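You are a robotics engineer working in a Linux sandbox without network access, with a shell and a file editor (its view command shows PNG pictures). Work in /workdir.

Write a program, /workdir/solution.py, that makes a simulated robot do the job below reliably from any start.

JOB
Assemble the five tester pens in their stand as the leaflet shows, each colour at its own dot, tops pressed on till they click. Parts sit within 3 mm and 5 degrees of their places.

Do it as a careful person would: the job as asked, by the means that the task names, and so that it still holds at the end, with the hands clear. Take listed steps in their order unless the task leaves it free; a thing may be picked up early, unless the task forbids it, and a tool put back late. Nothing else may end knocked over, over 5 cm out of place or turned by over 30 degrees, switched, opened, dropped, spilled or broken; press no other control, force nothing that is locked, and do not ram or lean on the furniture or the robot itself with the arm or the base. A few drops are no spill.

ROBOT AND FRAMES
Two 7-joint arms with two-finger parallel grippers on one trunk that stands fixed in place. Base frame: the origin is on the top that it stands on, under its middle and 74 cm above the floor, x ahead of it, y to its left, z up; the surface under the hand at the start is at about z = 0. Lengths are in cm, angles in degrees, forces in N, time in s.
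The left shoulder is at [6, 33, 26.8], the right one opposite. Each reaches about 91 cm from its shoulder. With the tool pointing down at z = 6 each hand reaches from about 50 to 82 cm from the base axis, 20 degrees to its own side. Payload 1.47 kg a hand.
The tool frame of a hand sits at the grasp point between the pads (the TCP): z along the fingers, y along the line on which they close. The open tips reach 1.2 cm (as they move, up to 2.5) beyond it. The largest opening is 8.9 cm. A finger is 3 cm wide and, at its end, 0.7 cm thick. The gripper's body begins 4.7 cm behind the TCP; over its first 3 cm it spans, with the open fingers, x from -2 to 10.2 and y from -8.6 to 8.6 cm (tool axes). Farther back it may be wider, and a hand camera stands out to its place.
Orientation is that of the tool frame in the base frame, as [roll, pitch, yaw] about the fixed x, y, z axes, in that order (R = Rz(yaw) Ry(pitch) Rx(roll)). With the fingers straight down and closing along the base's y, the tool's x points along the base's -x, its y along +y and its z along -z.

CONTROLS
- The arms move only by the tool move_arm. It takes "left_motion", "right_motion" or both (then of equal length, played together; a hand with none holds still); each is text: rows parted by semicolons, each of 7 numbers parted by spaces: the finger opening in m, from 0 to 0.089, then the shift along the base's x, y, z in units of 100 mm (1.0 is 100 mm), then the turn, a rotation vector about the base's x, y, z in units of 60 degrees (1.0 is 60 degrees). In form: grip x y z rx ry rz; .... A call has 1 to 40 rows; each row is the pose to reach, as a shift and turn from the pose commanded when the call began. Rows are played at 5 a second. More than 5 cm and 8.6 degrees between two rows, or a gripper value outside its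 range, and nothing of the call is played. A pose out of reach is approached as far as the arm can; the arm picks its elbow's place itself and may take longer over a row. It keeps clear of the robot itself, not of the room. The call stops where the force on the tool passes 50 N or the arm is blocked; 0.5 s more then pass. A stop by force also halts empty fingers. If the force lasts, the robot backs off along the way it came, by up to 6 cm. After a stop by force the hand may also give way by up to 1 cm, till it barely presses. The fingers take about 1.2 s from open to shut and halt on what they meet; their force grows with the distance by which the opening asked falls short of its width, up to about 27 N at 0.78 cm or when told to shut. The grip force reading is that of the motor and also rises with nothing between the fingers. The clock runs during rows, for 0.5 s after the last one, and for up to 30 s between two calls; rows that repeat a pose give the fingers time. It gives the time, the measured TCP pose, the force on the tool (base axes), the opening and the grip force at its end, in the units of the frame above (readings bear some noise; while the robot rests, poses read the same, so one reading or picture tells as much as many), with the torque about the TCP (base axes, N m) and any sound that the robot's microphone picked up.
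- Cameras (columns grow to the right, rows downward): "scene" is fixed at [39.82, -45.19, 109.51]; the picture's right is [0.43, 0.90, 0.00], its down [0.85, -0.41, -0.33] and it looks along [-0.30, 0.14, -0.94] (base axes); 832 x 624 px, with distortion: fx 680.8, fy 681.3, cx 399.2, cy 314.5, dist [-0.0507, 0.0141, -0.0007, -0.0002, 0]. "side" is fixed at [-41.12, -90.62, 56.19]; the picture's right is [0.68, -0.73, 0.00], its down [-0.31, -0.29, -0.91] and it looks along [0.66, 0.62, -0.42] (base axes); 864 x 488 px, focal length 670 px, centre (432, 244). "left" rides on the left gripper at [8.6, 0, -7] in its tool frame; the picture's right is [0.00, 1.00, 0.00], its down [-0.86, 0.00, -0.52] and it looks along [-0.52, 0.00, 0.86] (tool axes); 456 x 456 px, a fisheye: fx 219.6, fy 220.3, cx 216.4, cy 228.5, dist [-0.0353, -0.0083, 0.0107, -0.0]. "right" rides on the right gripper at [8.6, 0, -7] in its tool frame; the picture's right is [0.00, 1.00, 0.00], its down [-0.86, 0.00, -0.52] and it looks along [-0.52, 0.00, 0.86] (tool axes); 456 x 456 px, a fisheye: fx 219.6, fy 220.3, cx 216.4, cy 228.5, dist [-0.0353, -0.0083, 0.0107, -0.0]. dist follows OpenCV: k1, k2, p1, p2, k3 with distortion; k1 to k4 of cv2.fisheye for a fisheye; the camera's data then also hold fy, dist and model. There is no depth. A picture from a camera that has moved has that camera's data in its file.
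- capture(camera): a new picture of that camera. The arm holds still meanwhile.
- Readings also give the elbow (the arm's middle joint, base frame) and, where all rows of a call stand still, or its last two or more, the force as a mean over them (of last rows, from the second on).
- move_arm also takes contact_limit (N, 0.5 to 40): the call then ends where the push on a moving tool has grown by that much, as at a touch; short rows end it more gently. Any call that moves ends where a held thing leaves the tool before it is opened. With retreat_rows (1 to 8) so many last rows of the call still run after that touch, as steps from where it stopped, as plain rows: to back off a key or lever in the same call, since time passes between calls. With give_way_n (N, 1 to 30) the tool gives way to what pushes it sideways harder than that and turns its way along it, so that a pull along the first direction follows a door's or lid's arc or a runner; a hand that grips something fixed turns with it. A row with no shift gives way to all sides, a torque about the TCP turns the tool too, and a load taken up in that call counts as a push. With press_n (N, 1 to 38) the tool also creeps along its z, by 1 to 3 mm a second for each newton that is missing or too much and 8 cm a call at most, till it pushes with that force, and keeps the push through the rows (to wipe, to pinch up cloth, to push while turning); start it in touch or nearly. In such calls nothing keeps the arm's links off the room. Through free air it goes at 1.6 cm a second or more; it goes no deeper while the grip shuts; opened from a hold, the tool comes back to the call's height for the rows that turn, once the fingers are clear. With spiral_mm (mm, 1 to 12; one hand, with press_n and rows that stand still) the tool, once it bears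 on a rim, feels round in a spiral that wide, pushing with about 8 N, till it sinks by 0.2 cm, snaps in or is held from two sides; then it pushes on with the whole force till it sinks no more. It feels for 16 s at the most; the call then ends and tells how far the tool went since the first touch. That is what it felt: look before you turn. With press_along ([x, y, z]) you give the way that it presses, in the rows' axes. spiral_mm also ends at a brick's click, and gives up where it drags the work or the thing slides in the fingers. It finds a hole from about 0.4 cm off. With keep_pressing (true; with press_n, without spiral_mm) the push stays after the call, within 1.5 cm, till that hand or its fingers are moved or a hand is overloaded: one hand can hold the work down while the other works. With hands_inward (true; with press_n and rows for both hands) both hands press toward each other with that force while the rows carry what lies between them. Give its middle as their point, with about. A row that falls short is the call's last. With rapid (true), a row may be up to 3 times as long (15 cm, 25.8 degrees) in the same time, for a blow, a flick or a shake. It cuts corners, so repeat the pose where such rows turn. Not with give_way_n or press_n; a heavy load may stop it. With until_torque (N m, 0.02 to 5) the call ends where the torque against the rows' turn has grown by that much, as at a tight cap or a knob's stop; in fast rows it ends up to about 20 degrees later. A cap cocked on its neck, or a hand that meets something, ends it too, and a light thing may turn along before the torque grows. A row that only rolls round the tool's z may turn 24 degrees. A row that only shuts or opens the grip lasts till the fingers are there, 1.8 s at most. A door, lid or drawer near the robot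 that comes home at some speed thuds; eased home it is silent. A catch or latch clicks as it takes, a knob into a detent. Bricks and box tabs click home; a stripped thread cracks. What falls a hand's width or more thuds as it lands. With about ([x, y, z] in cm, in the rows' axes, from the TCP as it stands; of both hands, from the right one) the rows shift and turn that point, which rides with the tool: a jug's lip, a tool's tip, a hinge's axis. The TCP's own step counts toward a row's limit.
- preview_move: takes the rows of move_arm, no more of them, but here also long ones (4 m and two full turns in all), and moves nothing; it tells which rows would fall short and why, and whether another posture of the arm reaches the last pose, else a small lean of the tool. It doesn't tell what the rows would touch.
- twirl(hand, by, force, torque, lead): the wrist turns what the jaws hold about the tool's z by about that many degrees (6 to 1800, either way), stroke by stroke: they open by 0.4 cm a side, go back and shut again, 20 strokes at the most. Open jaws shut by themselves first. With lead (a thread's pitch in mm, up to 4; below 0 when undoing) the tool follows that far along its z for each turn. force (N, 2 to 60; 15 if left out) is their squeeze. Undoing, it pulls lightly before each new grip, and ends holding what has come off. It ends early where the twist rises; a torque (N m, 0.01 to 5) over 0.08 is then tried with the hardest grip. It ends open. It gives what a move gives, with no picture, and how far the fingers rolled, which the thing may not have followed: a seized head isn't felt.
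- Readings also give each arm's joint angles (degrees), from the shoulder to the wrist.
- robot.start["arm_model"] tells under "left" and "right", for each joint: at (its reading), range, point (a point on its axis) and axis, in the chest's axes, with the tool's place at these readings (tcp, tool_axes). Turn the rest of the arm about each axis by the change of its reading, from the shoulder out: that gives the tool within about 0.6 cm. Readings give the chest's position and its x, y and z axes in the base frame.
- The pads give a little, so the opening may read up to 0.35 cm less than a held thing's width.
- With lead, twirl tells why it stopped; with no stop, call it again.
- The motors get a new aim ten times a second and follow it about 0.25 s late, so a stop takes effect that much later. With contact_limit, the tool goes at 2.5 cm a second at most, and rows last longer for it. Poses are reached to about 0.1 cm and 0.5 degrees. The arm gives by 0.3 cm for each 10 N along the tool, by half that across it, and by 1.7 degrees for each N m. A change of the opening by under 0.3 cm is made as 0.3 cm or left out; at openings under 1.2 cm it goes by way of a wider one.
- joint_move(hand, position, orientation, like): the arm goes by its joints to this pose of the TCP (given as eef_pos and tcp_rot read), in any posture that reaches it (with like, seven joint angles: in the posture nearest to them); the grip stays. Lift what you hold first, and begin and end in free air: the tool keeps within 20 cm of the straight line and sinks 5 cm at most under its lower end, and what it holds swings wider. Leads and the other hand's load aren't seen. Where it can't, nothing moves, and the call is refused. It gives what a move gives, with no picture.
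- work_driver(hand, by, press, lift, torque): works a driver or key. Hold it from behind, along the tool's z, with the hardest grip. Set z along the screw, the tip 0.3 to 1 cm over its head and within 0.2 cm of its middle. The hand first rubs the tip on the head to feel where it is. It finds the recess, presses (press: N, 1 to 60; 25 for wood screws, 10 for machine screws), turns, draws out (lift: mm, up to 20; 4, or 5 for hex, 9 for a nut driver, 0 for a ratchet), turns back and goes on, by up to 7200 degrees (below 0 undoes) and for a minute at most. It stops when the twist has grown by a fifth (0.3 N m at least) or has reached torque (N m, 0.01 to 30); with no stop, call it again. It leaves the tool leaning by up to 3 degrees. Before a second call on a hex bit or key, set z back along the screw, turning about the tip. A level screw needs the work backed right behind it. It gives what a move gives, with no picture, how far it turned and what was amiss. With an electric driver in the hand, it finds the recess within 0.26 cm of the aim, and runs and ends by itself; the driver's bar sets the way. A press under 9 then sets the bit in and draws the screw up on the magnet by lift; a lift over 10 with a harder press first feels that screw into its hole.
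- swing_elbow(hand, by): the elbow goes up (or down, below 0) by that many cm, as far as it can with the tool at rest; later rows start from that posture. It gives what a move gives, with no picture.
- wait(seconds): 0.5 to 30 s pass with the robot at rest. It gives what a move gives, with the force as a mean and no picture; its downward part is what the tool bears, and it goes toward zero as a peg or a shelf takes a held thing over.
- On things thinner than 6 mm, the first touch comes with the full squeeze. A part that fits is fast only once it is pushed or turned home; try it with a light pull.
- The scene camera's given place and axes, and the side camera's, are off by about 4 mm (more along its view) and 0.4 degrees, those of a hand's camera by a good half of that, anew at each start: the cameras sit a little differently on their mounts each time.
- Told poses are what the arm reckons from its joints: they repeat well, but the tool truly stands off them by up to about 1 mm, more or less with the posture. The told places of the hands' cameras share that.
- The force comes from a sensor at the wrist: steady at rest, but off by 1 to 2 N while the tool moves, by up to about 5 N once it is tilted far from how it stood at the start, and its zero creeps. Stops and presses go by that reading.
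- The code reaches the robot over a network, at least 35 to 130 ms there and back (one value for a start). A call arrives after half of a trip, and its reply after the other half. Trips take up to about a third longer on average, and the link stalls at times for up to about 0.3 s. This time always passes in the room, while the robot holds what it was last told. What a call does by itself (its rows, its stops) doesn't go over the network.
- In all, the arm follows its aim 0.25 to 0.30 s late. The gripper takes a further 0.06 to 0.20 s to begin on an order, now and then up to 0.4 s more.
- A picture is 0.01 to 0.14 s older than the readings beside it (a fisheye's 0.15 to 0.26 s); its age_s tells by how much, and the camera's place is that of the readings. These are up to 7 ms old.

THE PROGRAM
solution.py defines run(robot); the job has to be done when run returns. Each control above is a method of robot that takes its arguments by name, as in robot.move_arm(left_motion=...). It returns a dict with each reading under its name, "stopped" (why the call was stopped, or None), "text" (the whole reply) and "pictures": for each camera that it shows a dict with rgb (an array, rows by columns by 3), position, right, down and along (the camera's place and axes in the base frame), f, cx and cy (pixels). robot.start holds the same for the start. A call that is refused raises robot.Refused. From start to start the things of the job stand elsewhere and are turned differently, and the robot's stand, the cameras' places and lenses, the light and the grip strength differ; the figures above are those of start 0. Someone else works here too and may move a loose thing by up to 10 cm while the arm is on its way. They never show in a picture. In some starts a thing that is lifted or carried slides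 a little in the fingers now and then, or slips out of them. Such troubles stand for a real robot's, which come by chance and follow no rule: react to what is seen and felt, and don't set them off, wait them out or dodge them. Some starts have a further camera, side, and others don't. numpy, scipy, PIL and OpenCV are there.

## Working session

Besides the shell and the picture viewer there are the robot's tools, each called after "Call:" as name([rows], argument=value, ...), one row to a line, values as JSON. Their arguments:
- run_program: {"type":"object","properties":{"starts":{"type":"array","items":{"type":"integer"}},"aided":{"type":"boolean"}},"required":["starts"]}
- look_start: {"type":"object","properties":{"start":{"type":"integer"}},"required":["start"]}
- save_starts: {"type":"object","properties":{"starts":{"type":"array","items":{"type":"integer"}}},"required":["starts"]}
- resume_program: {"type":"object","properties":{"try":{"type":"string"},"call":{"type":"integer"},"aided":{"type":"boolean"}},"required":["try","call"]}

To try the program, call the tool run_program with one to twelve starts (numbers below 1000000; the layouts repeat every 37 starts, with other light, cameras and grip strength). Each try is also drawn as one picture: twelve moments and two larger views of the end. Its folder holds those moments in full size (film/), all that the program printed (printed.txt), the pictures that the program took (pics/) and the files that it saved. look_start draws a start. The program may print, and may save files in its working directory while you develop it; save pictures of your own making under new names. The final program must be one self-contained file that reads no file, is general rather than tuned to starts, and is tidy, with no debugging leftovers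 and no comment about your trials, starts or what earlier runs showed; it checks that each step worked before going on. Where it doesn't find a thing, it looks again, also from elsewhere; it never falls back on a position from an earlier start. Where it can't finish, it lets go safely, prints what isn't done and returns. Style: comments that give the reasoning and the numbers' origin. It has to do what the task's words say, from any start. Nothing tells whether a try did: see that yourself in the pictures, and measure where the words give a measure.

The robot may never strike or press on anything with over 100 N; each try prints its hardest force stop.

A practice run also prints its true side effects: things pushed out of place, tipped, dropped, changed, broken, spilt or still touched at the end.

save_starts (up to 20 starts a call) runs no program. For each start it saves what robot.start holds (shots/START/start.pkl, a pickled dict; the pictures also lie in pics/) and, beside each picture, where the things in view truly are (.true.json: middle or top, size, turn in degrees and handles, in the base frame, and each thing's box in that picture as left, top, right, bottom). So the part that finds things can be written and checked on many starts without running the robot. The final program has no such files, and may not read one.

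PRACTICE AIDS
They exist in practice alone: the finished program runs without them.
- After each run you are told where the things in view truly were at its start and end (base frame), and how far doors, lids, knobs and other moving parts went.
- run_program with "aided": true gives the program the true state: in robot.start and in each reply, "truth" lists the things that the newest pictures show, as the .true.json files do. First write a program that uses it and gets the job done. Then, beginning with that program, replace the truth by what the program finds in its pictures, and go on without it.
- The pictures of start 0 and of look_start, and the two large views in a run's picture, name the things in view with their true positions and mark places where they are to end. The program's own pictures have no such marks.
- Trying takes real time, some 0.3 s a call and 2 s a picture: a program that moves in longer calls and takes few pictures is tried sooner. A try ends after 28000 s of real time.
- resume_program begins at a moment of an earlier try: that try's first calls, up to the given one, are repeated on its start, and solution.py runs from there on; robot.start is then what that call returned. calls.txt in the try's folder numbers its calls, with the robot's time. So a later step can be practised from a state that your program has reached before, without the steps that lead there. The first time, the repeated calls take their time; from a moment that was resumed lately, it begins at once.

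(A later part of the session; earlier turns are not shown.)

```bash
cd /workdir && cat src/00_head.py src/10_geometry.py src/20_body.py src/30_motion.py
```

```text
"""Assembles five tester pens in their stand: all barrels, then all refills, then all tops, each colour at its dot.

Everything is found with the hand cameras, which are first calibrated on the stand's holes and dots; parts are matched
as coloured cylinders. Models of the arms and fingers give each part a hold from which the same hand can stand it in
its place, and one that lies in a corner is first lifted or pushed into the open. Openings are found by feel, tops are
pressed until their click is heard, and the pens are then looked over and stood straight. After a step that fails the
hands are cleared, the part is looked for again and another hold is tried.

Lengths are in cm, angles in degrees and forces in N, in the base frame unless said otherwise.
"""
import collections
import functools
import itertools

import cv2
import numpy as np
from scipy.optimize import least_squares
from scipy.spatial.transform import Rotation
# ---------------------------------------------------------------- geometry

UP = np.array([0.0, 0.0, 1.0])


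def unit(v):
    v = np.asarray(v, float)
    return v / np.maximum(np.linalg.norm(v, axis=-1, keepdims=True), 1e-12)


def turn(axis, degrees):
    return Rotation.from_rotvec(unit(axis) * np.radians(degrees)).as_matrix()


def heading(degrees):
    return np.stack(np.broadcast_arrays(np.cos(np.radians(degrees)), np.sin(np.radians(degrees)), 0.0), -1)


def bearing(v):
    return np.degrees(np.arctan2(v[1], v[0]))


def tool_axes(z, x):
    """The tool's orientation with the fingers along z and the camera's side toward x."""
    z = unit(z)
    x = unit(np.asarray(x, float) - z * np.dot(x, z))
    return np.column_stack([x, np.cross(z, x), z])


def angle_between(Ra, Rb):
    return np.degrees(Rotation.from_matrix(Ra @ Rb.T).magnitude())


class Box:
    def __init__(self, centre, axes, size):
        self.centre, self.axes, self.half = np.asarray(centre, float), axes, np.asarray(size, float) / 2
        self.bound = np.linalg.norm(self.half)

    def distance(self, points):
        d = np.abs((points - self.centre) @ self.axes) - self.half
        outside = np.maximum(d, 0)
        return np.sqrt(np.einsum('...i,...i', outside, outside)) + np.minimum(d.max(-1), 0)

    def hides(self, points, eye):
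        """Whether the box lies between the eye and each point."""
        start, ray = (eye - self.centre) @ self.axes, (points - eye) @ self.axes + 1e-9
        a, b = (-self.half - start) / ray, (self.half - start) / ray
        enters, leaves = np.minimum(a, b).max(-1), np.maximum(a, b).min(-1)
        return (enters < leaves) & (enters < 1) & (leaves > 0)


class Rod:
    """A cylinder with flat ends from a to b."""

    def __init__(self, a, b, radius):
        a, b = np.asarray(a, float), np.asarray(b, float)
        self.centre, self.axis, self.radius = (a + b) / 2, unit(b - a), radius
        self.half = np.linalg.norm(b - a) / 2
        self.bound = self.half + radius

    def distance(self, points):
        d = points - self.centre
        s = d @ self.axis
        across = np.sqrt(np.maximum(np.einsum('...i,...i', d, d) - s * s, 0)) - self.radius
        along = np.abs(s) - self.half
        return np.hypot(np.maximum(across, 0), np.maximum(along, 0)) + np.minimum(np.maximum(across, along), 0)

    def hides(self, points, eye):
        axes = tool_axes(self.axis, eye - self.centre)
        return Box(self.centre, axes, 2 * np.array([self.radius, self.radius, self.half])).hides(points, eye)


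class Place:
    """A level frame."""

    def __init__(self, origin, yaw):
        self.origin, self.yaw, self.axes = np.asarray(origin, float), yaw, turn(UP, yaw)

    def at(self, points):
        return self.origin + points @ self.axes.T

    def box(self, centre, size):
        return Box(self.at(centre), self.axes, size)

    def moved(self, change):
        return Place(self.origin + change[:3], self.yaw + change[3])

    def grid(self, half_x, half_y, pitch):
        x, y = (np.arange(-round(half / pitch), round(half / pitch) + 1) * pitch for half in (half_x, half_y))
        return self.at(np.stack(np.broadcast_arrays(x[:, None], y, 0), -1))


def ramp(x, low, high):
    return np.clip((x - low) / (high - low), 0, 1)


def clearance(solids, points, radii):
    """The least gap between the solids and each set of balls (sets x balls x 3)."""
    gap = np.full(points.shape[:-1], 99.0)
    for solid in solids:
        gap = np.minimum(gap, solid.distance(points))
    return (gap - radii).min(-1)
# ---------------------------------------------------------------- the robot's body

# Balls that cover the right arm, fitted to its outline in the cameras; the left arm is its mirror image.
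# Each row: link, place from the shoulder with all joints at zero, radius.
ARM_BALLS = np.array([
    (0, 0, 0, -24, 5.5), (0, 0, 0, -18, 4.8), (0, 0, 0, -12, 5.0),
    (1, 0, 0, -6, 5.2), (1, 0, -2.5, 0, 5.5), (1, 0, 3, 0, 5.5),
    (2, 0, 7.5, 0, 5.2), (2, 0, 7.5, 6, 4.8), (2, 0, 3.5, 12, 5.2), (2, 0, -2, 12, 5.2), (2, 0, 0, 17, 5.0),
    (3, 0, 0, 22, 5.0), (3, 5.25, 2.5, 29.3, 5.0), (3, 5.25, -2.5, 29.3, 5.0),
    (4, 5.25, -7, 29.3, 4.6), (4, 2, -7.5, 34, 4.2), (4, -2.5, -7, 38, 4.5), (4, -2.5, 0, 38, 4.8),
    (4, -2.5, 0, 44, 4.6),
    (5, -2.5, 0, 49, 4.6), (5, -2.5, -4, 54, 3.6), (5, -2.5, -7, 58.5, 3.2), (5, -2.5, -6.5, 63.55, 4.2),
    (6, -2.5, -1, 63.55, 4.4), (6, -2.5, 4, 63.55, 4.4), (6, -10.1, 0, 61, 4.5), (6, -10.1, 0, 67, 4.3),
    (7, -10.1, 0, 72, 4.2)])
# The gripper's housing, its connector box, and the camera on its bracket (tool frame: x, y, z, radius).
PALM_BALLS = np.array([
    (0, 0, -6.7, 2.3), (0, 3.2, -6.7, 2.3), (0, -3.2, -6.7, 2.3), (0, 2.3, -10, 3.4), (0, -2.3, -10, 3.4),
    (0, 0, -13.5, 4.3), (-4.2, 1, -10, 2.3), (-4.2, -1, -10, 2.3), (6, 0, -11.3, 1.3), (9.3, 0, -8.2, 2.6)])
# One finger: x, distance outward from its pad, z from its tip, radius. It is 0.7 cm thick at the tip and
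# 1.35 cm from 1.2 cm back. Bare points let the corners come within a millimetre of the work.
FINGER_POINTS = np.array(
    [(x, out, z, 0) for x in np.linspace(-1.5, 1.5, 7) for z, thick in ((0, 0.7), (-0.6, 0.85)) for out in (0, thick)]
    + [(x, out, z, 0) for x in np.linspace(-1.5, 1.5, 5) for out in (0, 1.35) for z in (-1.2, -2.1, -3.0, -3.9)])
KNUCKLE_BALLS = np.array([(0.5, 0.9, -5.0, 1.05), (-0.5, 0.9, -5.0, 1.05), (0, 2.6, -5.6, 1.2), (0, 3.9, -6.8, 1.4)])
FINGER_BALLS = np.array([(x, 0.55, z, 0.95) for x in (-0.8, 0.8) for z in (-0.7, -2.1, -3.5)])
# The camera mast between the arms, measured in the pictures: its foot (with the 0.7 cm that the robot keeps off it),
# its bracket, its pole and its head.
MAST = [Rod([0, 0, -20], [0, 0, 9], 5.7), Box([-0.5, 0, 10], np.eye(3), [16, 5.6, 2]),
        Rod([0, 0, 10], [-20, 0, 75], 2.5), Box([-14, 0, 78], np.eye(3), [16, 24, 14])]
# The room that the robot itself keeps free of its grippers around each arm's foot (from preview_move).
FEET = [Rod([6, y, -20], [6, y, top], radius) for y in (-33, 33) for top, radius in ((9.5, 8.0), (25, 7.2))]
CAMERA_PLACE, WIDEST = np.array([8.6, 0.0, -7.0]), 8.9


def finger_reach(opening):
    """How far the tips stand beyond the TCP: they swing on 5.5 cm links, from 2.5 cm to 1.2 cm when open."""
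    return np.sqrt(5.5 ** 2 - (opening / 2 - 0.9) ** 2) - 3.0


def both_fingers(shape, opening):
    """The points of both fingers in the tool frame, for one opening or for each of several."""
    one = shape + np.stack(np.broadcast_arrays(0, opening / 2, finger_reach(opening), 0), -1)[..., None, :]
    return np.concatenate([one, one * [1, -1, 1, 1]], -2)


def hand_balls(opening):
    return np.vstack([PALM_BALLS, both_fingers(np.vstack([KNUCKLE_BALLS, FINGER_BALLS]), opening)])


def placed(points, positions, orientations):
    """Points of the tool frame in the base frame, for each of several tool poses."""
    return points[..., :3] @ np.swapaxes(orientations, -1, -2) + positions[..., None, :]


class Arm:
    """Kinematics of one arm, for many postures at once (rows of seven joint angles)."""

    def __init__(self, model, chest):
        R, t, points, axes = np.eye(3), np.zeros(3), [], []
        for axis, point, at in zip(model['axis'], model['point'], model['at']):
            points.append(R @ point + t)
            axes.append(R @ unit(axis))
            back = turn(axis, -at)
            R, t = R @ back, t + R @ (point - back @ point)
        self.points, self.axes = np.array(points) + chest, np.array(axes)
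        self.tcp = R @ model['tcp'] + t + chest
        self.tool = Rotation.from_matrix(R @ np.transpose(model['tool_axes'])).as_matrix()
        self.low, self.high = np.transpose(model['range'])
        self.cross = np.array([np.cross(np.eye(3), axis) for axis in self.axes])
        self.mirror = np.sign(self.axes[0, 2])
        self.link = ARM_BALLS[:, 0].astype(int)
        self.balls = self.points[0] + ARM_BALLS[:, 1:4] * [1, self.mirror, 1]

    def frames(self, q):
        q = np.radians(np.atleast_2d(q))[..., None, None]
        steps = np.eye(3) + np.sin(q) * self.cross + (1 - np.cos(q)) * (self.cross @ self.cross)
        R, t = np.empty((len(q), 8, 3, 3)), np.zeros((len(q), 8, 3))
        R[:, 0] = np.eye(3)
        for i, point in enumerate(self.points):
            R[:, i + 1] = R[:, i] @ steps[:, i]
            t[:, i + 1] = t[:, i] + R[:, i] @ point - R[:, i + 1] @ point
        return R, t

    def pose(self, q):
        R, t = self.frames(q)
        return R[:, 7] @ self.tcp + t[:, 7], R[:, 7] @ self.tool

    def jacobian(self, q):
        """Also the pose. A radian of turn is weighed as 20 cm, the length of the hand."""
        R, t = self.frames(q)
        position = R[:, 7] @ self.tcp + t[:, 7]
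        axes = np.einsum('nkij,kj->nki', R[:, :7], self.axes)
        points = np.einsum('nkij,kj->nki', R[:, :7], self.points) + t[:, :7]
        J = np.concatenate([np.cross(axes, position[:, None] - points), 20 * axes], 2)
        return J, position, R[:, 7] @ self.tool

    def solve(self, positions, orientations, q, steps=30):
        """Damped least squares from the postures q. Gives the postures and which of them reach their pose."""
        q = np.array(np.atleast_2d(q), float)
        for _ in range(steps):
            J, position, R = self.jacobian(q)
            twist = Rotation.from_matrix(orientations @ np.swapaxes(R, 1, 2)).as_rotvec()
            error = np.hstack([positions - position, 20 * twist])
            if np.abs(error).max() < 0.01:
                break
            step = np.degrees(J @ np.linalg.solve(np.swapaxes(J, 1, 2) @ J + np.eye(6), error[..., None]))[..., 0]
            step *= np.minimum(1, 25 / np.maximum(np.abs(step).max(1), 1e-9))[:, None]
            q = np.clip(q + step, self.low, self.high)
        return q, np.linalg.norm(error, axis=1) < 0.06

    def slack(self, q):
        """Degrees left to the nearest joint limit."""
        return np.minimum(q - self.low, self.high - q).min(-1)

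    def agility(self, q):
        """The least speed of the tool per joint speed (cm a radian); it goes to zero at a singular posture."""
        J = self.jacobian(q)[0]
        return np.sqrt(np.maximum(np.linalg.eigvalsh(np.swapaxes(J, 1, 2) @ J)[:, 0], 0))

    def body(self, q, on_tool):
        """Centres and radii of the arm's balls, followed by those that ride on the tool."""
        R, t = self.frames(q)
        arm = np.einsum('nkij,kj->nki', R[:, self.link], self.balls) + t[:, self.link]
        tool = placed(on_tool, R[:, 7] @ self.tcp + t[:, 7], R[:, 7] @ self.tool)
        return np.concatenate([arm, tool], 1), np.concatenate([ARM_BALLS[:, 4], on_tool[:, 3]])

    def own_gap(self, centres, radii):
        """The least gap between links of this arm that can fold against each other, beyond what the robot itself
        insists on: 0.7 cm at the hand and 2.2 cm at the forearm."""
        link = np.concatenate([self.link, np.full(len(radii) - len(self.link), 8)])
        i, j = np.nonzero((link[:, None] <= 2) & (link >= 5) | (link[:, None] <= 4) & (link == 8))
        least = radii[i] + radii[j] + np.where(link[j] == 8, 0.7, 2.2)
        return (np.linalg.norm(centres[:, i] - centres[:, j], axis=-1) - least).min(-1)
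# ---------------------------------------------------------------- moving

class Trouble(Exception):
    """A step did not work out; the caller may look again and retry."""


class Balls:
    def __init__(self, centres, radii):
        self.centres, self.radii = centres, radii

    def distance(self, points):
        squared = (np.einsum('...i,...i', points, points)[..., None] - 2 * points @ self.centres.T
                   + np.einsum('ki,ki->k', self.centres, self.centres))
        return (np.sqrt(np.maximum(squared, 0)) - self.radii).min(-1)


def apart(a, b):
    """How far postures differ, in degrees weighed by how much of the arm each joint moves."""
    return np.linalg.norm((a - b) * [1.5, 1.5, 1, 1.2, 0.6, 0.6, 0.4], axis=-1)


def passable(a, b, fit):
    return fit(np.linspace(a, b, int(apart(a, b) / 2) + 3)[1:-1]).all()


def join_postures(start, goal, fit, random):
    """A chain of postures with only fit ones between them, or None. Two trees grow from the ends in turn, toward
    each other and toward chance postures ever farther from the straight way."""
    trees = [[start]], [[goal]]
    for growth in range(160):
        tree, other = trees[growth % 2], trees[1 - growth % 2]
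        noise = random.normal(0, min(15 + 2 * growth, 90), (12, 7)) * random.uniform(0.2, 1, (12, 1))
        chance = start + random.uniform(-0.3, 1.3, (12, 1)).clip(0, 1) * (goal - start) + noise
        aims = np.vstack([chain[-1] for chain in other[-6:]] + [chance])
        tips = np.array([chain[-1] for chain in tree])
        nearest = apart(aims[:, None], tips).argmin(1)
        shares = np.minimum(np.arange(2, 50, 2) / (apart(aims, tips[nearest])[:, None] + 1e-9), 1)
        ways = tips[nearest, None] + shares[..., None] * (aims - tips[nearest])[:, None]
        clear = np.cumprod(fit(ways.reshape(-1, 7)).reshape(shares.shape), 1).sum(1)
        for k, met in enumerate(other[-6:]):
            if clear[k] == shares.shape[1] and shares[k, -1] == 1:
                return (tree[nearest[k]] + met[::-1])[::1 - growth % 2 * 2]
        tree += [tree[nearest[k]] + [ways[k, clear[k] - 2]] for k in np.nonzero(clear > 2)[0][::-1]]
    return None


def shortened(chain, fit, random):
    """Cuts the chain's corners wherever that is clear, and then leaves out the postures that aren't needed."""
    for _ in range(40):
        i, j = np.sort(random.integers(1, len(chain), 2))
        a, b = (chain[k] + random.random() * (chain[k - 1] - chain[k]) for k in (i, j))
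        if i < j and passable(a, b, fit):
            chain = chain[:i] + [a, b] + chain[j:]
    kept = [0]
    while kept[-1] < len(chain) - 1:
        kept.append(next(k for k in range(len(chain) - 1, 0, -1)
                         if k == kept[-1] + 1 or passable(chain[kept[-1]], chain[k], fit)))
    return [chain[k] for k in kept]


class Hand:
    """One arm with its gripper and camera. `readings` is shared by both hands; `held` is the part in the fingers,
    in the tool frame."""

    # Resting posture: drawn back over its own foot with the hand 65 cm up, above the other arm's work.
    REST = np.array([15.0, -45.0, 0.0, 105.0, 0.0, 40.0, 0.0])

    def __init__(self, robot, side, readings):
        self.robot, self.side, self.readings = robot, side, readings
        self.arm = Arm(robot.start['arm_model'][side], np.array(robot.start['chest position']))
        self.opening = min(readings[side + '_width'], WIDEST)
        self.held, self.grip, self.other = None, 0, None
        self.mount, self.white = np.zeros(6), np.ones(3)
        self.random, self.heard = np.random.default_rng(0), ''

    position = property(lambda self: np.array(self.readings[self.side + '_eef_pos']))
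    R = property(lambda self: Rotation.from_euler('xyz', self.readings[self.side + '_tcp_rot'], True).as_matrix())
    q = property(lambda self: np.array(self.readings[self.side + '_joint angles']))
    width = property(lambda self: self.readings[self.side + '_width'])
    parked = property(lambda self: np.abs(self.q - self.REST).max() < 12)
    load = property(lambda self: self.held.in_room(self.position, self.R))

    def shape(self):
        """Balls that cover the gripper and what it carries."""
        return np.vstack([hand_balls(max(self.opening, self.width))] + ([self.held.balls()] if self.held else []))

    def as_solid(self, q):
        centres, radii = self.arm.body(q, hand_balls(self.opening))
        return Balls(centres[0], radii)

    def gaps(self, q, on_tool, solids, other_q=None):
        """The least gap to the things around, the mast, the other arm and itself, for each posture. The robot
        halts some way off its own body, so those gaps count as less."""
        centres, radii = self.arm.body(q, on_tool)
        other = self.other.as_solid(self.other.q if other_q is None else other_q)
        free = np.count_nonzero(self.arm.link <= 1)
        around, body = (clearance(these, centres[:, free:], radii[free:]) for these in (solids, MAST + [other]))
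        return np.min([around, body - 1.5, self.arm.own_gap(centres, radii)], 0)

    def shift(self, shift, twist=np.zeros(3), step=2.5, rest=1, **options):
        """Goes straight by `shift` in rows of `step` cm (6 degrees at most) and stands for `rest` rows."""
        count = int(np.clip(np.ceil(max(np.linalg.norm(shift) / step, np.linalg.norm(twist) / 6)), 1, 40 - rest))
        shares = np.minimum(np.arange(1, count + rest + 1) / count, 1)
        rows = '; '.join(' '.join('%.5f' % v for v in [self.opening / 100, *(shift * s / 10), *(twist * s / 60)])
                         for s in shares)
        try:
            reply = self.robot.move_arm(**{self.side + '_motion': rows}, **options)
        except self.robot.Refused as refusal:
            raise Trouble('a move was refused: %s' % refusal)
        self.readings.update(reply)
        self.heard += ' '.join(line for line in reply['text'].splitlines() if line.startswith('heard'))
        return reply

    def reach(self, position, R, **options):
        """A straight move through free air, which has to arrive."""
        twist = Rotation.from_matrix(R @ self.R.T).as_rotvec(degrees=True)
        reply = self.shift(position - self.position, twist * (np.linalg.norm(twist) > 0.3), **options)
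        if reply['stopped'] or np.linalg.norm(self.position - position) > 0.5 or angle_between(self.R, R) > 2.5:
            raise Trouble('the %s hand was stopped short' % self.side)

    def aim(self, point, target):
        """Brings a point of the tool frame to the target. Joint friction leaves each move about 0.05 cm off,
        so smaller errors are not worth a further move."""
        for _ in range(3):
            error = target - self.position - self.R @ point
            if np.linalg.norm(error[:2]) < 0.06 and abs(error[2]) < 0.15:
                break
            self.shift(error * (1 if np.linalg.norm(error) > 0.2 else 0.8), step=1.5)

    def set_opening(self, opening):
        if abs(opening - self.opening) > 0.05:
            self.opening = opening
            self.shift(np.zeros(3), rest=3)

    def look(self):
        """A picture is up to 0.26 s old, so the arm first has to stand still."""
        self.robot.wait(seconds=0.5)
        picture = self.robot.capture(camera=self.side)['pictures'][self.side]
        return View(picture, gripper_outline(self.position, self.R, self.width), self.mount, self.white)

    def route(self, goal, solids, detour):
        """Postures from here to the goal whose straight joint moves keep 2.2 cm clear, or less near an end that is
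        itself closer. They go round singular postures, where the robot refuses joint moves, and straighten the wrist
        only high above everything, as the robot may then swing into another posture than the one asked."""
        ends, shape = np.array([self.q, goal]), self.shape()
        gaps, agility = self.gaps(ends, shape, solids) - 0.3, min(3.5, 0.85 * self.arm.agility(ends).min())
        bend = min(18, 0.85 * np.abs(ends[:, 5]).min())

        def fit(q):
            need, (x, _, z) = np.minimum(2.2, (gaps + 0.02 * apart(q[:, None], ends)).min(1)), self.arm.pose(q)[0].T
            return ((self.gaps(q, shape, solids) > need) & (self.arm.agility(q) > agility) & (self.arm.slack(q) > -0.5)
                    & (x > -15) & ((z > 32) | (np.abs(q[:, 5]) > bend)))

        if not detour and passable(*ends, fit):
            return list(ends)
        chain = join_postures(*ends, fit, self.random)
        if chain is None:
            raise Trouble('no free way for the %s arm' % self.side)
        return chain if detour else shortened(chain, fit, self.random)

    def travel(self, goal, solids):
        """Moves by the joints along a planned route, in legs so short that the arm takes them straight.
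        Where a leg is refused or ends in another posture, a new route with shorter legs is planned from there."""
        for attempt, longest in enumerate((45, 25, 15, 15, 45)):
            nodes = self.route(goal, solids, detour=attempt > 1)
            legs = [a + share * (b - a) for a, b in zip(nodes, nodes[1:]) for share in np.linspace(
                0, 1, 1 + int(np.ceil(np.abs((b - a) * [1, 1, 1, 1, 0.8, 0.8, 0.5]).max() / longest - 0.01)))[1:]]
            if all(self.joint_step(q) for q in legs):
                return
        raise Trouble('the %s arm did not arrive' % self.side)

    def joint_step(self, q):
        position, R = (v[0] for v in self.arm.pose(q))
        try:
            reply = self.robot.joint_move(hand=self.side, position=position.tolist(), like=q.tolist(),
                                          orientation=Rotation.from_matrix(R).as_euler('xyz', True).tolist())
        except self.robot.Refused:
            return False
        self.readings.update(reply)
        if reply['stopped']:
            raise Trouble('the %s arm was stopped on its way' % self.side)
        return np.abs(self.q - q).max() < 20

    def postures(self, stations, R, on_tool, solids, seeds):
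        """Postures for several tool poses, each to be taken through its stations (poses x stations x 3).

        Gives for each pose and seed the posture at the first station and a cost (inf where it won't do).
        Room to the joint limits matters: near one the controller throws the elbow about to get further.
        A wrist bent backward is slow to get into and out of.
        """
        arm, count = self.arm, len(R)
        stations, R = np.repeat(stations, seeds, 0), np.repeat(R, seeds, 0)
        wrist = stations[:, -1] - 25 * R[:, :, 2] - arm.points[0]
        toward = arm.mirror * np.degrees(np.arctan2(wrist[:, 1], wrist[:, 0]))
        q = self.random.normal([0, -10, 0, 125, 0, 60, 0], [30, 20, 0, 15, 60, 35, 110], (len(R), 7))
        q[:, 2] = -q[:, 0]
        q[:, 0] += toward
        q[::seeds] = self.q
        q, cost = np.clip(q, arm.low + 10, arm.high - 10), np.zeros(len(R))
        live = np.arange(len(R))
        for k in range(stations.shape[1] - 1, -1, -1):
            last = k == stations.shape[1] - 1
            found, reached = arm.solve(stations[live, k], R[live], q[live], 30 if last else 8)
            good = reached & (arm.slack(found) > 4) & (last | (np.abs(found - q[live]).max(1) < 35))
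            live, found = live[good], found[good]
            if not len(live):
                break
            gap, agility = self.gaps(found, on_tool, solids, self.REST), arm.agility(found)
            strain = (np.maximum(0, 1 - arm.slack(found) / 25) ** 2 * 3 + np.maximum(0, 1 - gap / 5) ** 2 * 3
                      + np.maximum(0, 1 - agility / 8) ** 2 * 3 + np.maximum(0, np.abs(found[:, 1]) - 60) / 60
                      + 0.7 * (found[:, 5] < 0))
            q[live], cost[live] = found, np.maximum(cost[live], strain)
            live = live[(gap > 0.8) & (agility > 3)]
            if not len(live):
                break
        result = np.full(len(R), np.inf)
        result[live] = cost[live]
        return q.reshape(count, seeds, 7), result.reshape(count, seeds)
```

```bash
cd /workdir && cat src/40_parts.py src/45_kit.py src/50_holds.py
```

```text
# ---------------------------------------------------------------- the parts

COLOURS = ('black', 'blue', 'red', 'green', 'orange')
# Each part as cylinders (from, to, radius) along its axis, counted from the end that points down in the pen.
# The last one is white or clear, the others have the pen's colour. All sizes are measured in rectified pictures.
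SHAPES = {'barrel': ((0, 1.0, 0.35), (1.0, 2.0, 0.48), (2.0, 5.7, 0.62), (5.7, 11.8, 0.58)),
          'refill': ((0.6, 9.0, 0.23), (9.0, 10.5, 0.3)),
          'top': ((0, 0.8, 0.4), (0.8, 2.8, 0.65), (2.8, 3.6, 0.43))}


class Part:
    def __init__(self, kind, colour, tip, axis):
        self.kind, self.colour, self.tip, self.axis = kind, colour, np.asarray(tip, float), unit(axis)
        self.length, self.radius = SHAPES[kind][-1][1], max(r for _, _, r in SHAPES[kind])

    key = property(lambda self: (self.kind, self.colour))
    name = property(lambda self: '%s %s' % (self.colour, self.kind))
    centre = property(lambda self: self.at(self.length / 2))
    upright = property(lambda self: self.axis[2] > 0.9)

    def at(self, along):
        return self.tip + np.multiply.outer(along, self.axis)

    def placed(self, tip, axis):
        return Part(self.kind, self.colour, tip, axis)

    def in_tool(self, position, R):
        return self.placed((self.tip - position) @ R, self.axis @ R)

    def in_room(self, position, R):
        return self.placed(position + R @ self.tip, R @ self.axis)

    def moved(self, change, pivot, axes=np.eye(3)):
        """Shifted, and turned about the pivot, by six figures (cm and degrees) in the given axes."""
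        R = Rotation.from_rotvec(axes @ change[3:], degrees=True).as_matrix()
        return self.placed(pivot + R @ (self.tip - pivot) + axes @ change[:3], R @ self.axis)

    def solids(self):
        return [Rod(self.at(a), self.at(b), r) for a, b, r in SHAPES[self.kind]]

    def outline(self):
        """Points round a lying part as it is seen from above, counted from its middle."""
        aside = unit(np.cross(UP, self.axis))
        return np.array([self.at(s) + k * r * aside for a, b, r in SHAPES[self.kind] for s in np.linspace(a, b, 5)
                         for k in (-1, 1)]) - self.centre

    def balls(self):
        along = np.linspace(0.3, self.length - 0.3, int(self.length) + 2)
        return np.column_stack([self.at(along), np.full(len(along), self.radius + 0.1)])
# ---------------------------------------------------------------- the kit

# The stand, from the middle of its top: five holes and, 2.8 cm beside them, five coloured dots.
ROW = np.arange(2, -3, -1) * 4.2
HOLES, DOTS = (np.array([(x, y, 0) for y in ROW]) for x in (0.8, -2.0))
DISCS, DISC_RADIUS = np.vstack([HOLES, DOTS]), 0.67
STAND = np.array([7.0, 23.0, 5.0])
# The board, from the middle of its top, with the wooden pieces on it (middle, size): the tops' rack, the refills'
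# block and the barrels' two rails.
BOARD = np.array([18.0, 77.0, 0.9])
WOOD = (((-4.25, -26, 0.8), (3.5, 21, 1.6)), ((3.75, -26, 2.1), (3.5, 21, 4.2)),
        ((-3.0, 26, 0.8), (1.2, 21, 1.6)), ((3.5, 26, 0.8), (1.2, 21, 1.6)))
# Where the middle one of five parts is kept on the board: its tip and its axis.
KEPT = {'barrel': ((-5.8, 26, 1.8), (1, 0, 0)), 'refill': ((3.75, -26, 0.4), UP), 'top': ((-4.25, -26, 0.8), UP)}
# Height over the stand's top of each fitted part's tip, and of the rim that it goes through.
SEAT = {'barrel': -4.4, 'refill': -4.3, 'top': 6.6}
RIM = {'barrel': 0.0, 'refill': 7.4, 'top': 7.4}


class Surroundings:
    """What may stand around the free zones: nothing steeper than 2 in 1, nor higher than the leaflet (27 cm)."""

    def __init__(self, *zones):
        self.zones = [Rod([6, y, -200], [6, y, 200], 16) for y in (-33, 33)] + list(zones)

    def outside(self, points):
        return np.min([zone.distance(points) for zone in self.zones], 0)

    def distance(self, points):
        return np.maximum(points[..., 2] - 27, (points[..., 2] - 2 * self.outside(points)) / np.sqrt(5))

    def admit(self, point):
        """Where a part is seen lying in the open, there is room for the fingers too."""
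        if self.outside(point) > -3:
            self.zones.append(Rod(point - 200 * UP, point + 200 * UP, 4))


def wall(direction, distance):
    """Everything beyond that distance along a level direction."""
    return Box(np.multiply(direction, distance + 100), tool_axes(UP, direction), [200, 600, 600])


def room_around(board):
    """The arms stay low only over the board and toward the robot, as the leaflet stands 1.5 cm behind it and other
    work beside it. They also keep from the wall behind the table, and go 25 cm beyond its left end at the most."""
    x, y, _ = board.origin
    return [Surroundings(board.box([-39.7, 0, 0], [100, 99, 400])), wall([1, 0, 0], x + 36), wall([0, 1, 0], y + 85)]


class Kit:
    """Where the board and the stand are. `order` names the colour of each dot."""

    def __init__(self, board, stand, order):
        self.board, self.stand, self.order = board, stand, order

    table = property(lambda self: Box((self.board.origin[2] - BOARD[2] - 5) * UP, np.eye(3), [400, 400, 10]))
    plate = property(lambda self: self.board.box(-BOARD[2] / 2 * UP, BOARD))
    holder = property(lambda self: self.stand.box(-STAND[2] / 2 * UP, STAND))
    wood = property(lambda self: [self.board.box(*piece) for piece in WOOD])
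    walls = property(lambda self: [self.holder] + self.wood)
    solids = property(lambda self: [self.table, self.plate] + self.walls)

    def hole(self, colour):
        return self.stand.at(HOLES[self.order.index(colour)])

    def fitted(self, kind, colour):
        return Part(kind, colour, self.hole(colour) + SEAT[kind] * UP, UP)

    def slots(self, kind, colour):
        tip, axis = KEPT[kind]
        return [Part(kind, colour, self.board.at(np.add(tip, [0, y, 0])), self.board.axes @ axis) for y in ROW]

    def spots(self):
        """Flat places to lay a part on: on the table at the board's ends and on the robot's side, and between the
        emptied rails."""
        ends = (-11, 42.5), (-3, 42.5), (1, 46.5), (5, 42.5)
        spots = self.board.at(np.array([(x, side * y, 0) for x, y in ends for side in (-1, 1)]
                                       + [(-13.5, y, 0) for y in range(-32, 33, 16)] + [(0.25, 22, 0), (0.25, 30, 0)]))
        return spots[clearance(FEET + MAST, spots[:, None], 0) > 8]

    def floor(self, points):
        """The height of what a lying part rests on at these points; on the rails that is their notches."""
        height = np.full(points.shape[:-1], self.board.origin[2] - BOARD[2])
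        for box, notch in zip([self.plate] + self.walls, (0, 0, 0, 0, 0.4, 0.4)):
            over = (np.abs((points - box.centre) @ box.axes) < box.half)[..., :2].all(-1)
            height = np.where(over, np.maximum(height, box.centre[2] + box.half[2] - notch), height)
        return height

    def loose(self, part):
        """Whether the part lies or stands about, rather than in a hole or on a pen."""
        return not part.upright or abs(part.tip[2] - self.floor(part.tip)) < 0.2

    def lying(self, kind, colour, middle, yaw):
        """The part as it comes to rest there: at the slope that brings its middle lowest."""
        part = Part(kind, colour, middle, heading(yaw))
        along, radius = np.array([(s, r) for a, b, r in SHAPES[kind] for s in np.linspace(a + 0.15, b - 0.15, 7)]).T
        along -= part.length / 2
        slopes = np.radians(np.arange(-30, 31))[:, None]
        # A step too high to lean on is a wall, and the part's end only seems to be over it.
        floor, level = self.floor(part.at(along)), self.floor(part.tip)
        floor[floor > level + 0.3 * part.length] = level
        heights = (floor + radius * np.cos(slopes) - along * np.sin(slopes)).max(1)
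        best = np.argmin(heights + 0.02 * np.abs(slopes[:, 0]))
        axis = part.axis * np.cos(slopes[best]) + UP * np.sin(slopes[best])
        return part.placed([*middle[:2], heights[best]] - axis * part.length / 2, axis)
# ---------------------------------------------------------------- ways to hold a part

# Holds with the pads on the part's sides, from which it can be fitted. The fingers lean from square to its axis
# (0 degrees) toward its upper end (90); their leading corner lies `along` the axis and `depth` past it. A lying
# part has to be stood up, and a lean near 45 shares that quarter turn between taking and fitting.
# Each row: lean, along, depth, cost (how much less sure it is than the best).
SQUARE = {('barrel', False): ((40, 6.9, 1.1, 0), (35, 6.5, 1.0, 0.1), (30, 7.3, 1.0, 0.1), (40, 11.3, 1.2, 0.5),
                              (40, 7.0, 0.48, 2), (25, 7.4, 0.48, 2), (10, 7.7, 0.48, 2)),
          ('barrel', True): ((90, 9.6, 1.5, 0), (70, 10.0, 1.1, 0.5), (50, 10.6, 1.1, 1)),
          ('refill', False): ((30, 10.2, 0.22, 0), (22, 10.4, 0.22, 0.2), (0, 11.5, 0.22, 0)),
          ('refill', True): ((90, 9.1, 1.5, 0), (70, 9.5, 1.0, 0.7), (50, 9.9, 0.9, 1.5)),
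          ('top', False): ((30, 2.5, 0.55, 0), (38, 2.3, 0.55, 0.2), (45, 2.3, 0.55, 0.5), (22, 2.8, 0.55, 0.2),
                           (0, 3.9, 0.55, 0.3)),
          ('top', True): ((90, 1.4, 1.5, 0), (75, 1.9, 1.1, 0.5), (60, 2.4, 1.1, 1))}
# Gaps below the first figure rule a pose out; the second covers what seeing and moving are commonly off by.
LEAST_GAP, GOOD_GAP = 0.12, 0.4
# Among lying parts the fingers come down to 0.1 cm over the floor. Leaning ones need less room there.
FLOOR_GAP = 0.1
LEANS = np.outer((1, -1), (0.1, 10, 18, 25, 32, 40)).ravel()


class Hold:
    """A tool pose at a part, with the opening to come with and the one at which the fingers should meet it.
    Holds of one `style` have the part in the same place in the hand."""

    def __init__(self, part, position, R, opening, width, cost, style=None):
        self.part, self.position, self.R = part, position, R
        self.opening, self.width, self.cost, self.style = opening, width, cost, style

    held = property(lambda self: self.gripped(self.part.in_tool(self.position, self.R), self.width))

    @staticmethod
    def gripped(part, width):
        """The pads centre a part (tool frame) and, unless they hold it from end to end, turn it square to them."""
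        axis = part.axis if width > 2 else unit(part.axis * [1, 0, 1])
        return part.placed(part.centre * [1, 0, 1] - axis * part.length / 2, axis)

    def following(self, part):
        """The same hold on the part as it is seen to lie now."""
        swing = turn(UP, bearing(part.axis) - bearing(self.part.axis))
        position = part.centre + swing @ (self.position - self.part.centre)
        return Hold(part, position, swing @ self.R, self.opening, self.width, self.cost, self.style)

    def resembles(self, other):
        """Within 1.5 cm and 25 degrees."""
        return np.linalg.norm(self.position - other.position) < 1.5 and np.sum(self.R * other.R) > 2.81


def square_holds(part):
    width = 2 * part.radius
    if part.upright:
        normals = [unit(np.cross(part.axis, heading(a))) for a in range(0, 360, 15)]
    else:
        normals = [unit(UP - part.axis * part.axis[2])]
    holds = []
    for (lean, along, depth, cost), flip in itertools.product(SQUARE[part.kind, part.upright], (1, -1)):
        c, s = np.cos(np.radians(lean)), np.sin(np.radians(lean))
        for normal in normals:
            R = tool_axes(-c * normal - s * part.axis, flip * (c * part.axis - s * normal))
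            position = part.at(along) - depth * normal - R @ [1.5 * flip, 0, finger_reach(width)]
            holds.append(Hold(part, position, R, width + 1.0, width, cost, (lean, along, flip)))
    return holds


def on_corner(corner, yaw, lean, opening):
    """Tool poses with the fingers' low corners about these points, leaning by `lean` toward the heading `yaw`.
    A negative lean does the same with the hand turned half round."""
    side = np.where(np.signbit(lean), -1, 1)[:, None]
    c, s = np.cos(np.radians(lean))[:, None], np.abs(np.sin(np.radians(lean)))[:, None]
    z, x = -c * UP - s * heading(yaw), side * (c * heading(yaw) - s * UP)
    return corner - 1.5 * side * x - finger_reach(opening)[:, None] * z, np.stack([x, np.cross(z, x), z], -1)


def on_pad(along, lean, height):
    """How far inside a leaning pad's edges a point lies, at this height over its low corner and this far along
    the way it leans."""
    lean = np.radians(np.abs(lean))
    return np.minimum(along + np.minimum(height / np.tan(lean), 3 * np.cos(lean)), height * np.tan(lean) - along)


def loose_holds(part):
    """Holds that are only good for lifting a lying part out of a corner. The fingers may close at any slant to
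    its axis: it then turns between the pads until they meet its sides, or it is held from end to end."""
    yaw, lean, middle = (v.ravel() for v in np.meshgrid(np.arange(0, 360, 5), LEANS, np.arange(-3, 1, 0.1)))
    along, across = heading(yaw) @ part.outline().T + middle[:, None], heading(yaw + 90) @ part.outline().T
    slant = np.degrees(np.arcsin(np.abs(heading(yaw + 90) @ part.axis).clip(0, 1)))
    depth = part.radius - FLOOR_GAP
    inside, centred = on_pad(along, lean[:, None], depth), on_pad(middle, lean, depth)
    # Its middle should meet the pads, the more so the more it has to turn. At a steep slant both far corners must too.
    corners = np.minimum(*(np.where(v > v.max(1, keepdims=True) - 0.12, inside, -1).max(1) for v in (across, -across)))
    margin = np.where(slant > 40, np.minimum(corners, centred), centred + 0.5 - slant / 45)
    passed = on_pad(along, lean[:, None], 2 * depth) > -0.3
    low, high = np.where(passed, across, 0).min(1), np.where(passed, across, 0).max(1)
    width = np.minimum(np.where(slant > 70, high - low, 2 * part.radius), WIDEST)
    corner = part.centre + heading(yaw + 90) * (low + high)[:, None] / 2 - heading(yaw) * middle[:, None] - depth * UP
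    position, R = on_corner(corner, yaw, lean, width)
    # The pads' front edge should also be 0.4 cm past its axis, or it may be squeezed out.
    bite = depth * np.cos(np.radians(lean)) + middle * np.sin(np.radians(np.abs(lean)))
    cost = (np.abs(lean) / 40 + np.minimum(slant / 45, 0.3 + (90 - slant) / 30) + 3 * np.maximum(0, 0.9 - margin)
            + 8 * np.maximum(0, 0.42 - bite) + 4 * (margin < 0.3))
    return [Hold(part, position[k], R[k], high[k] - low[k] + 0.7, width[k], cost[k], (yaw[k] // 30, lean[k]))
            for k in np.nonzero((margin > -0.2) & (high - low + 0.7 < WIDEST))[0]]


def pad_pushes(point, way, depth):
    """Tool poses that push along the way with one finger's pad, whose low corner is `depth` under the point.
    The other finger goes ahead: beyond what is pushed or, with the hand tilted back, over it."""
    holds = []
    for (opening, tilt), side in itertools.product(((8.5, 14), (5.0, 24), (8.5, 0), (5.5, 0), (5.5, -20)), (90, -90)):
        lean, middle = (v.ravel() for v in np.meshgrid(LEANS, np.arange(-3, 1, 0.15)))
        yaw, lifted = np.full(len(lean), bearing(way) + side), turn(np.cross(way, UP), tilt)
        position, R = on_corner(unit(way) * opening / 2, yaw, lean, np.full(len(lean), opening))
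        corner = point - heading(yaw) * middle[:, None] + (0.7 * np.sin(np.radians(max(tilt, 0))) - depth) * UP
        margin = on_pad(middle, lean, depth)
        cost = np.abs(lean) / 40 + abs(tilt) / 30 + 2 * np.maximum(0, 1.2 - margin)
        holds += [Hold(None, corner[k] + lifted @ position[k], lifted @ R[k], opening, opening, cost[k],
                       (opening, tilt, side, lean[k])) for k in np.nonzero(margin > 0.2)[0]]
    return holds


def edge_pushes(point, way, depth):
    """Tool poses that push with the narrow side of the shut fingers. A part slips off that more easily than off a pad,
    but the hand is slimmer this way and can tilt aside, to pass between the pens and the leaflet."""
    holds, lean = [], np.array([0.1, -0.1, 18, -18])
    position, R = on_corner(0, np.full(4, bearing(way)), lean, np.zeros(4))
    for tilt, aside, k in itertools.product((0, 12, -12, 19, -19, 26, -26), np.arange(-2, 3) * 0.4, range(4)):
        corner = point + aside * np.cross(UP, unit(way)) + (0.7 * np.sin(np.radians(abs(tilt))) - depth) * UP
        tilted, cost = turn(way, tilt), abs(lean[k]) / 40 + abs(tilt) / 30 + 2 * abs(aside)
        holds.append(Hold(None, corner + tilted @ position[k], tilted @ R[k], 0, 0, cost, (tilt, lean[k])))
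    return holds


def gripper_gaps(positions, R, openings, widths, solids):
    """The least gap from the gripper to the solids, as it comes down from above and closes, for each pose."""
    finger = np.vstack([FINGER_POINTS, KNUCKLE_BALLS])
    tips = finger[finger[:, 2] == 0]
    palm = PALM_BALLS + [0, 0, 0, 0.4]
    gaps, live = np.full(len(R), 9.0), np.arange(len(R))
    for shape, opening, rise in ((tips, openings, 0), (tips, widths, 0), (palm, None, 0), (finger, openings, 0),
                                 (finger, widths, 0), (finger, openings, 1.5), (finger, openings, 4), (palm, None, 4)):
        if not len(live):
            break
        balls = shape if opening is None else both_fingers(shape, opening[live])
        points = placed(balls, positions[live] + rise * UP, R[live])
        middle = points.mean((0, 1))
        span = np.linalg.norm(points - middle, axis=-1).max() + balls[..., 3].max()
        near = [solid for solid in solids if solid.distance(middle) < span + 1]
        gaps[live] = np.minimum(gaps[live], clearance(near, points, balls[..., 3]))
        live = live[gaps[live] > LEAST_GAP]
    return gaps


def clear_holds(holds, solids, shifts=(0,)):
    """Those of the holds that keep clear of the solids at each of the shifts, the narrow ones at a higher cost,
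    best first."""
    if not holds:
        return []
    positions, *rest = (np.array([getattr(hold, name) for hold in holds])
                        for name in ('position', 'R', 'opening', 'width'))
    gaps = np.min([gripper_gaps(positions + shift, *rest, solids + FEET + MAST) for shift in shifts], 0)
    for hold, gap in zip(holds, gaps):
        hold.cost += 8 * max(0, GOOD_GAP - gap) + 0.5 * max(0, 1 - gap)
    return sorted((hold for hold, gap in zip(holds, gaps) if gap > LEAST_GAP), key=lambda hold: hold.cost)


def by_style(holds):
    styles = {}
    for hold in holds:
        styles.setdefault(hold.style, []).append(hold)
    return list(styles.values())


def standing_holds(held, tip, width):
    """Tool poses that stand the held part (tool frame) upright with its tip there, one for each 6 degrees."""
    part = held.placed(tip, UP)
    own = tool_axes(held.axis, [0, 1, 0])
    turns = [tool_axes(UP, heading(a)) @ own.T for a in range(0, 360, 6)]
    return [Hold(part, tip - R @ held.tip, R, width + 0.8, width, 0) for R in turns]


def lying_holds(held, R, kit, spot, width):
    """Tool poses that lay the held part flat on the spot, tilted as by R, one for each 15 degrees. A part that was
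    taken loosely may sit 1.3 cm off along its axis, so it is better if both its ends have that much room."""
    holds = []
    for yaw in range(0, 360, 15):
        part, turned = kit.lying(*held.key, spot, yaw), turn(UP, yaw - bearing(R @ held.axis)) @ R
        cost = 3 * max(0, 0.5 - clearance(kit.walls, part.at(np.array([-1.3, part.length + 1.3])), 0))
        if abs(part.axis[2]) < 0.05:
            holds.append(Hold(part, part.centre - turned @ held.centre, turned, width + 1.0, width, cost, (*spot, yaw)))
    return holds
```

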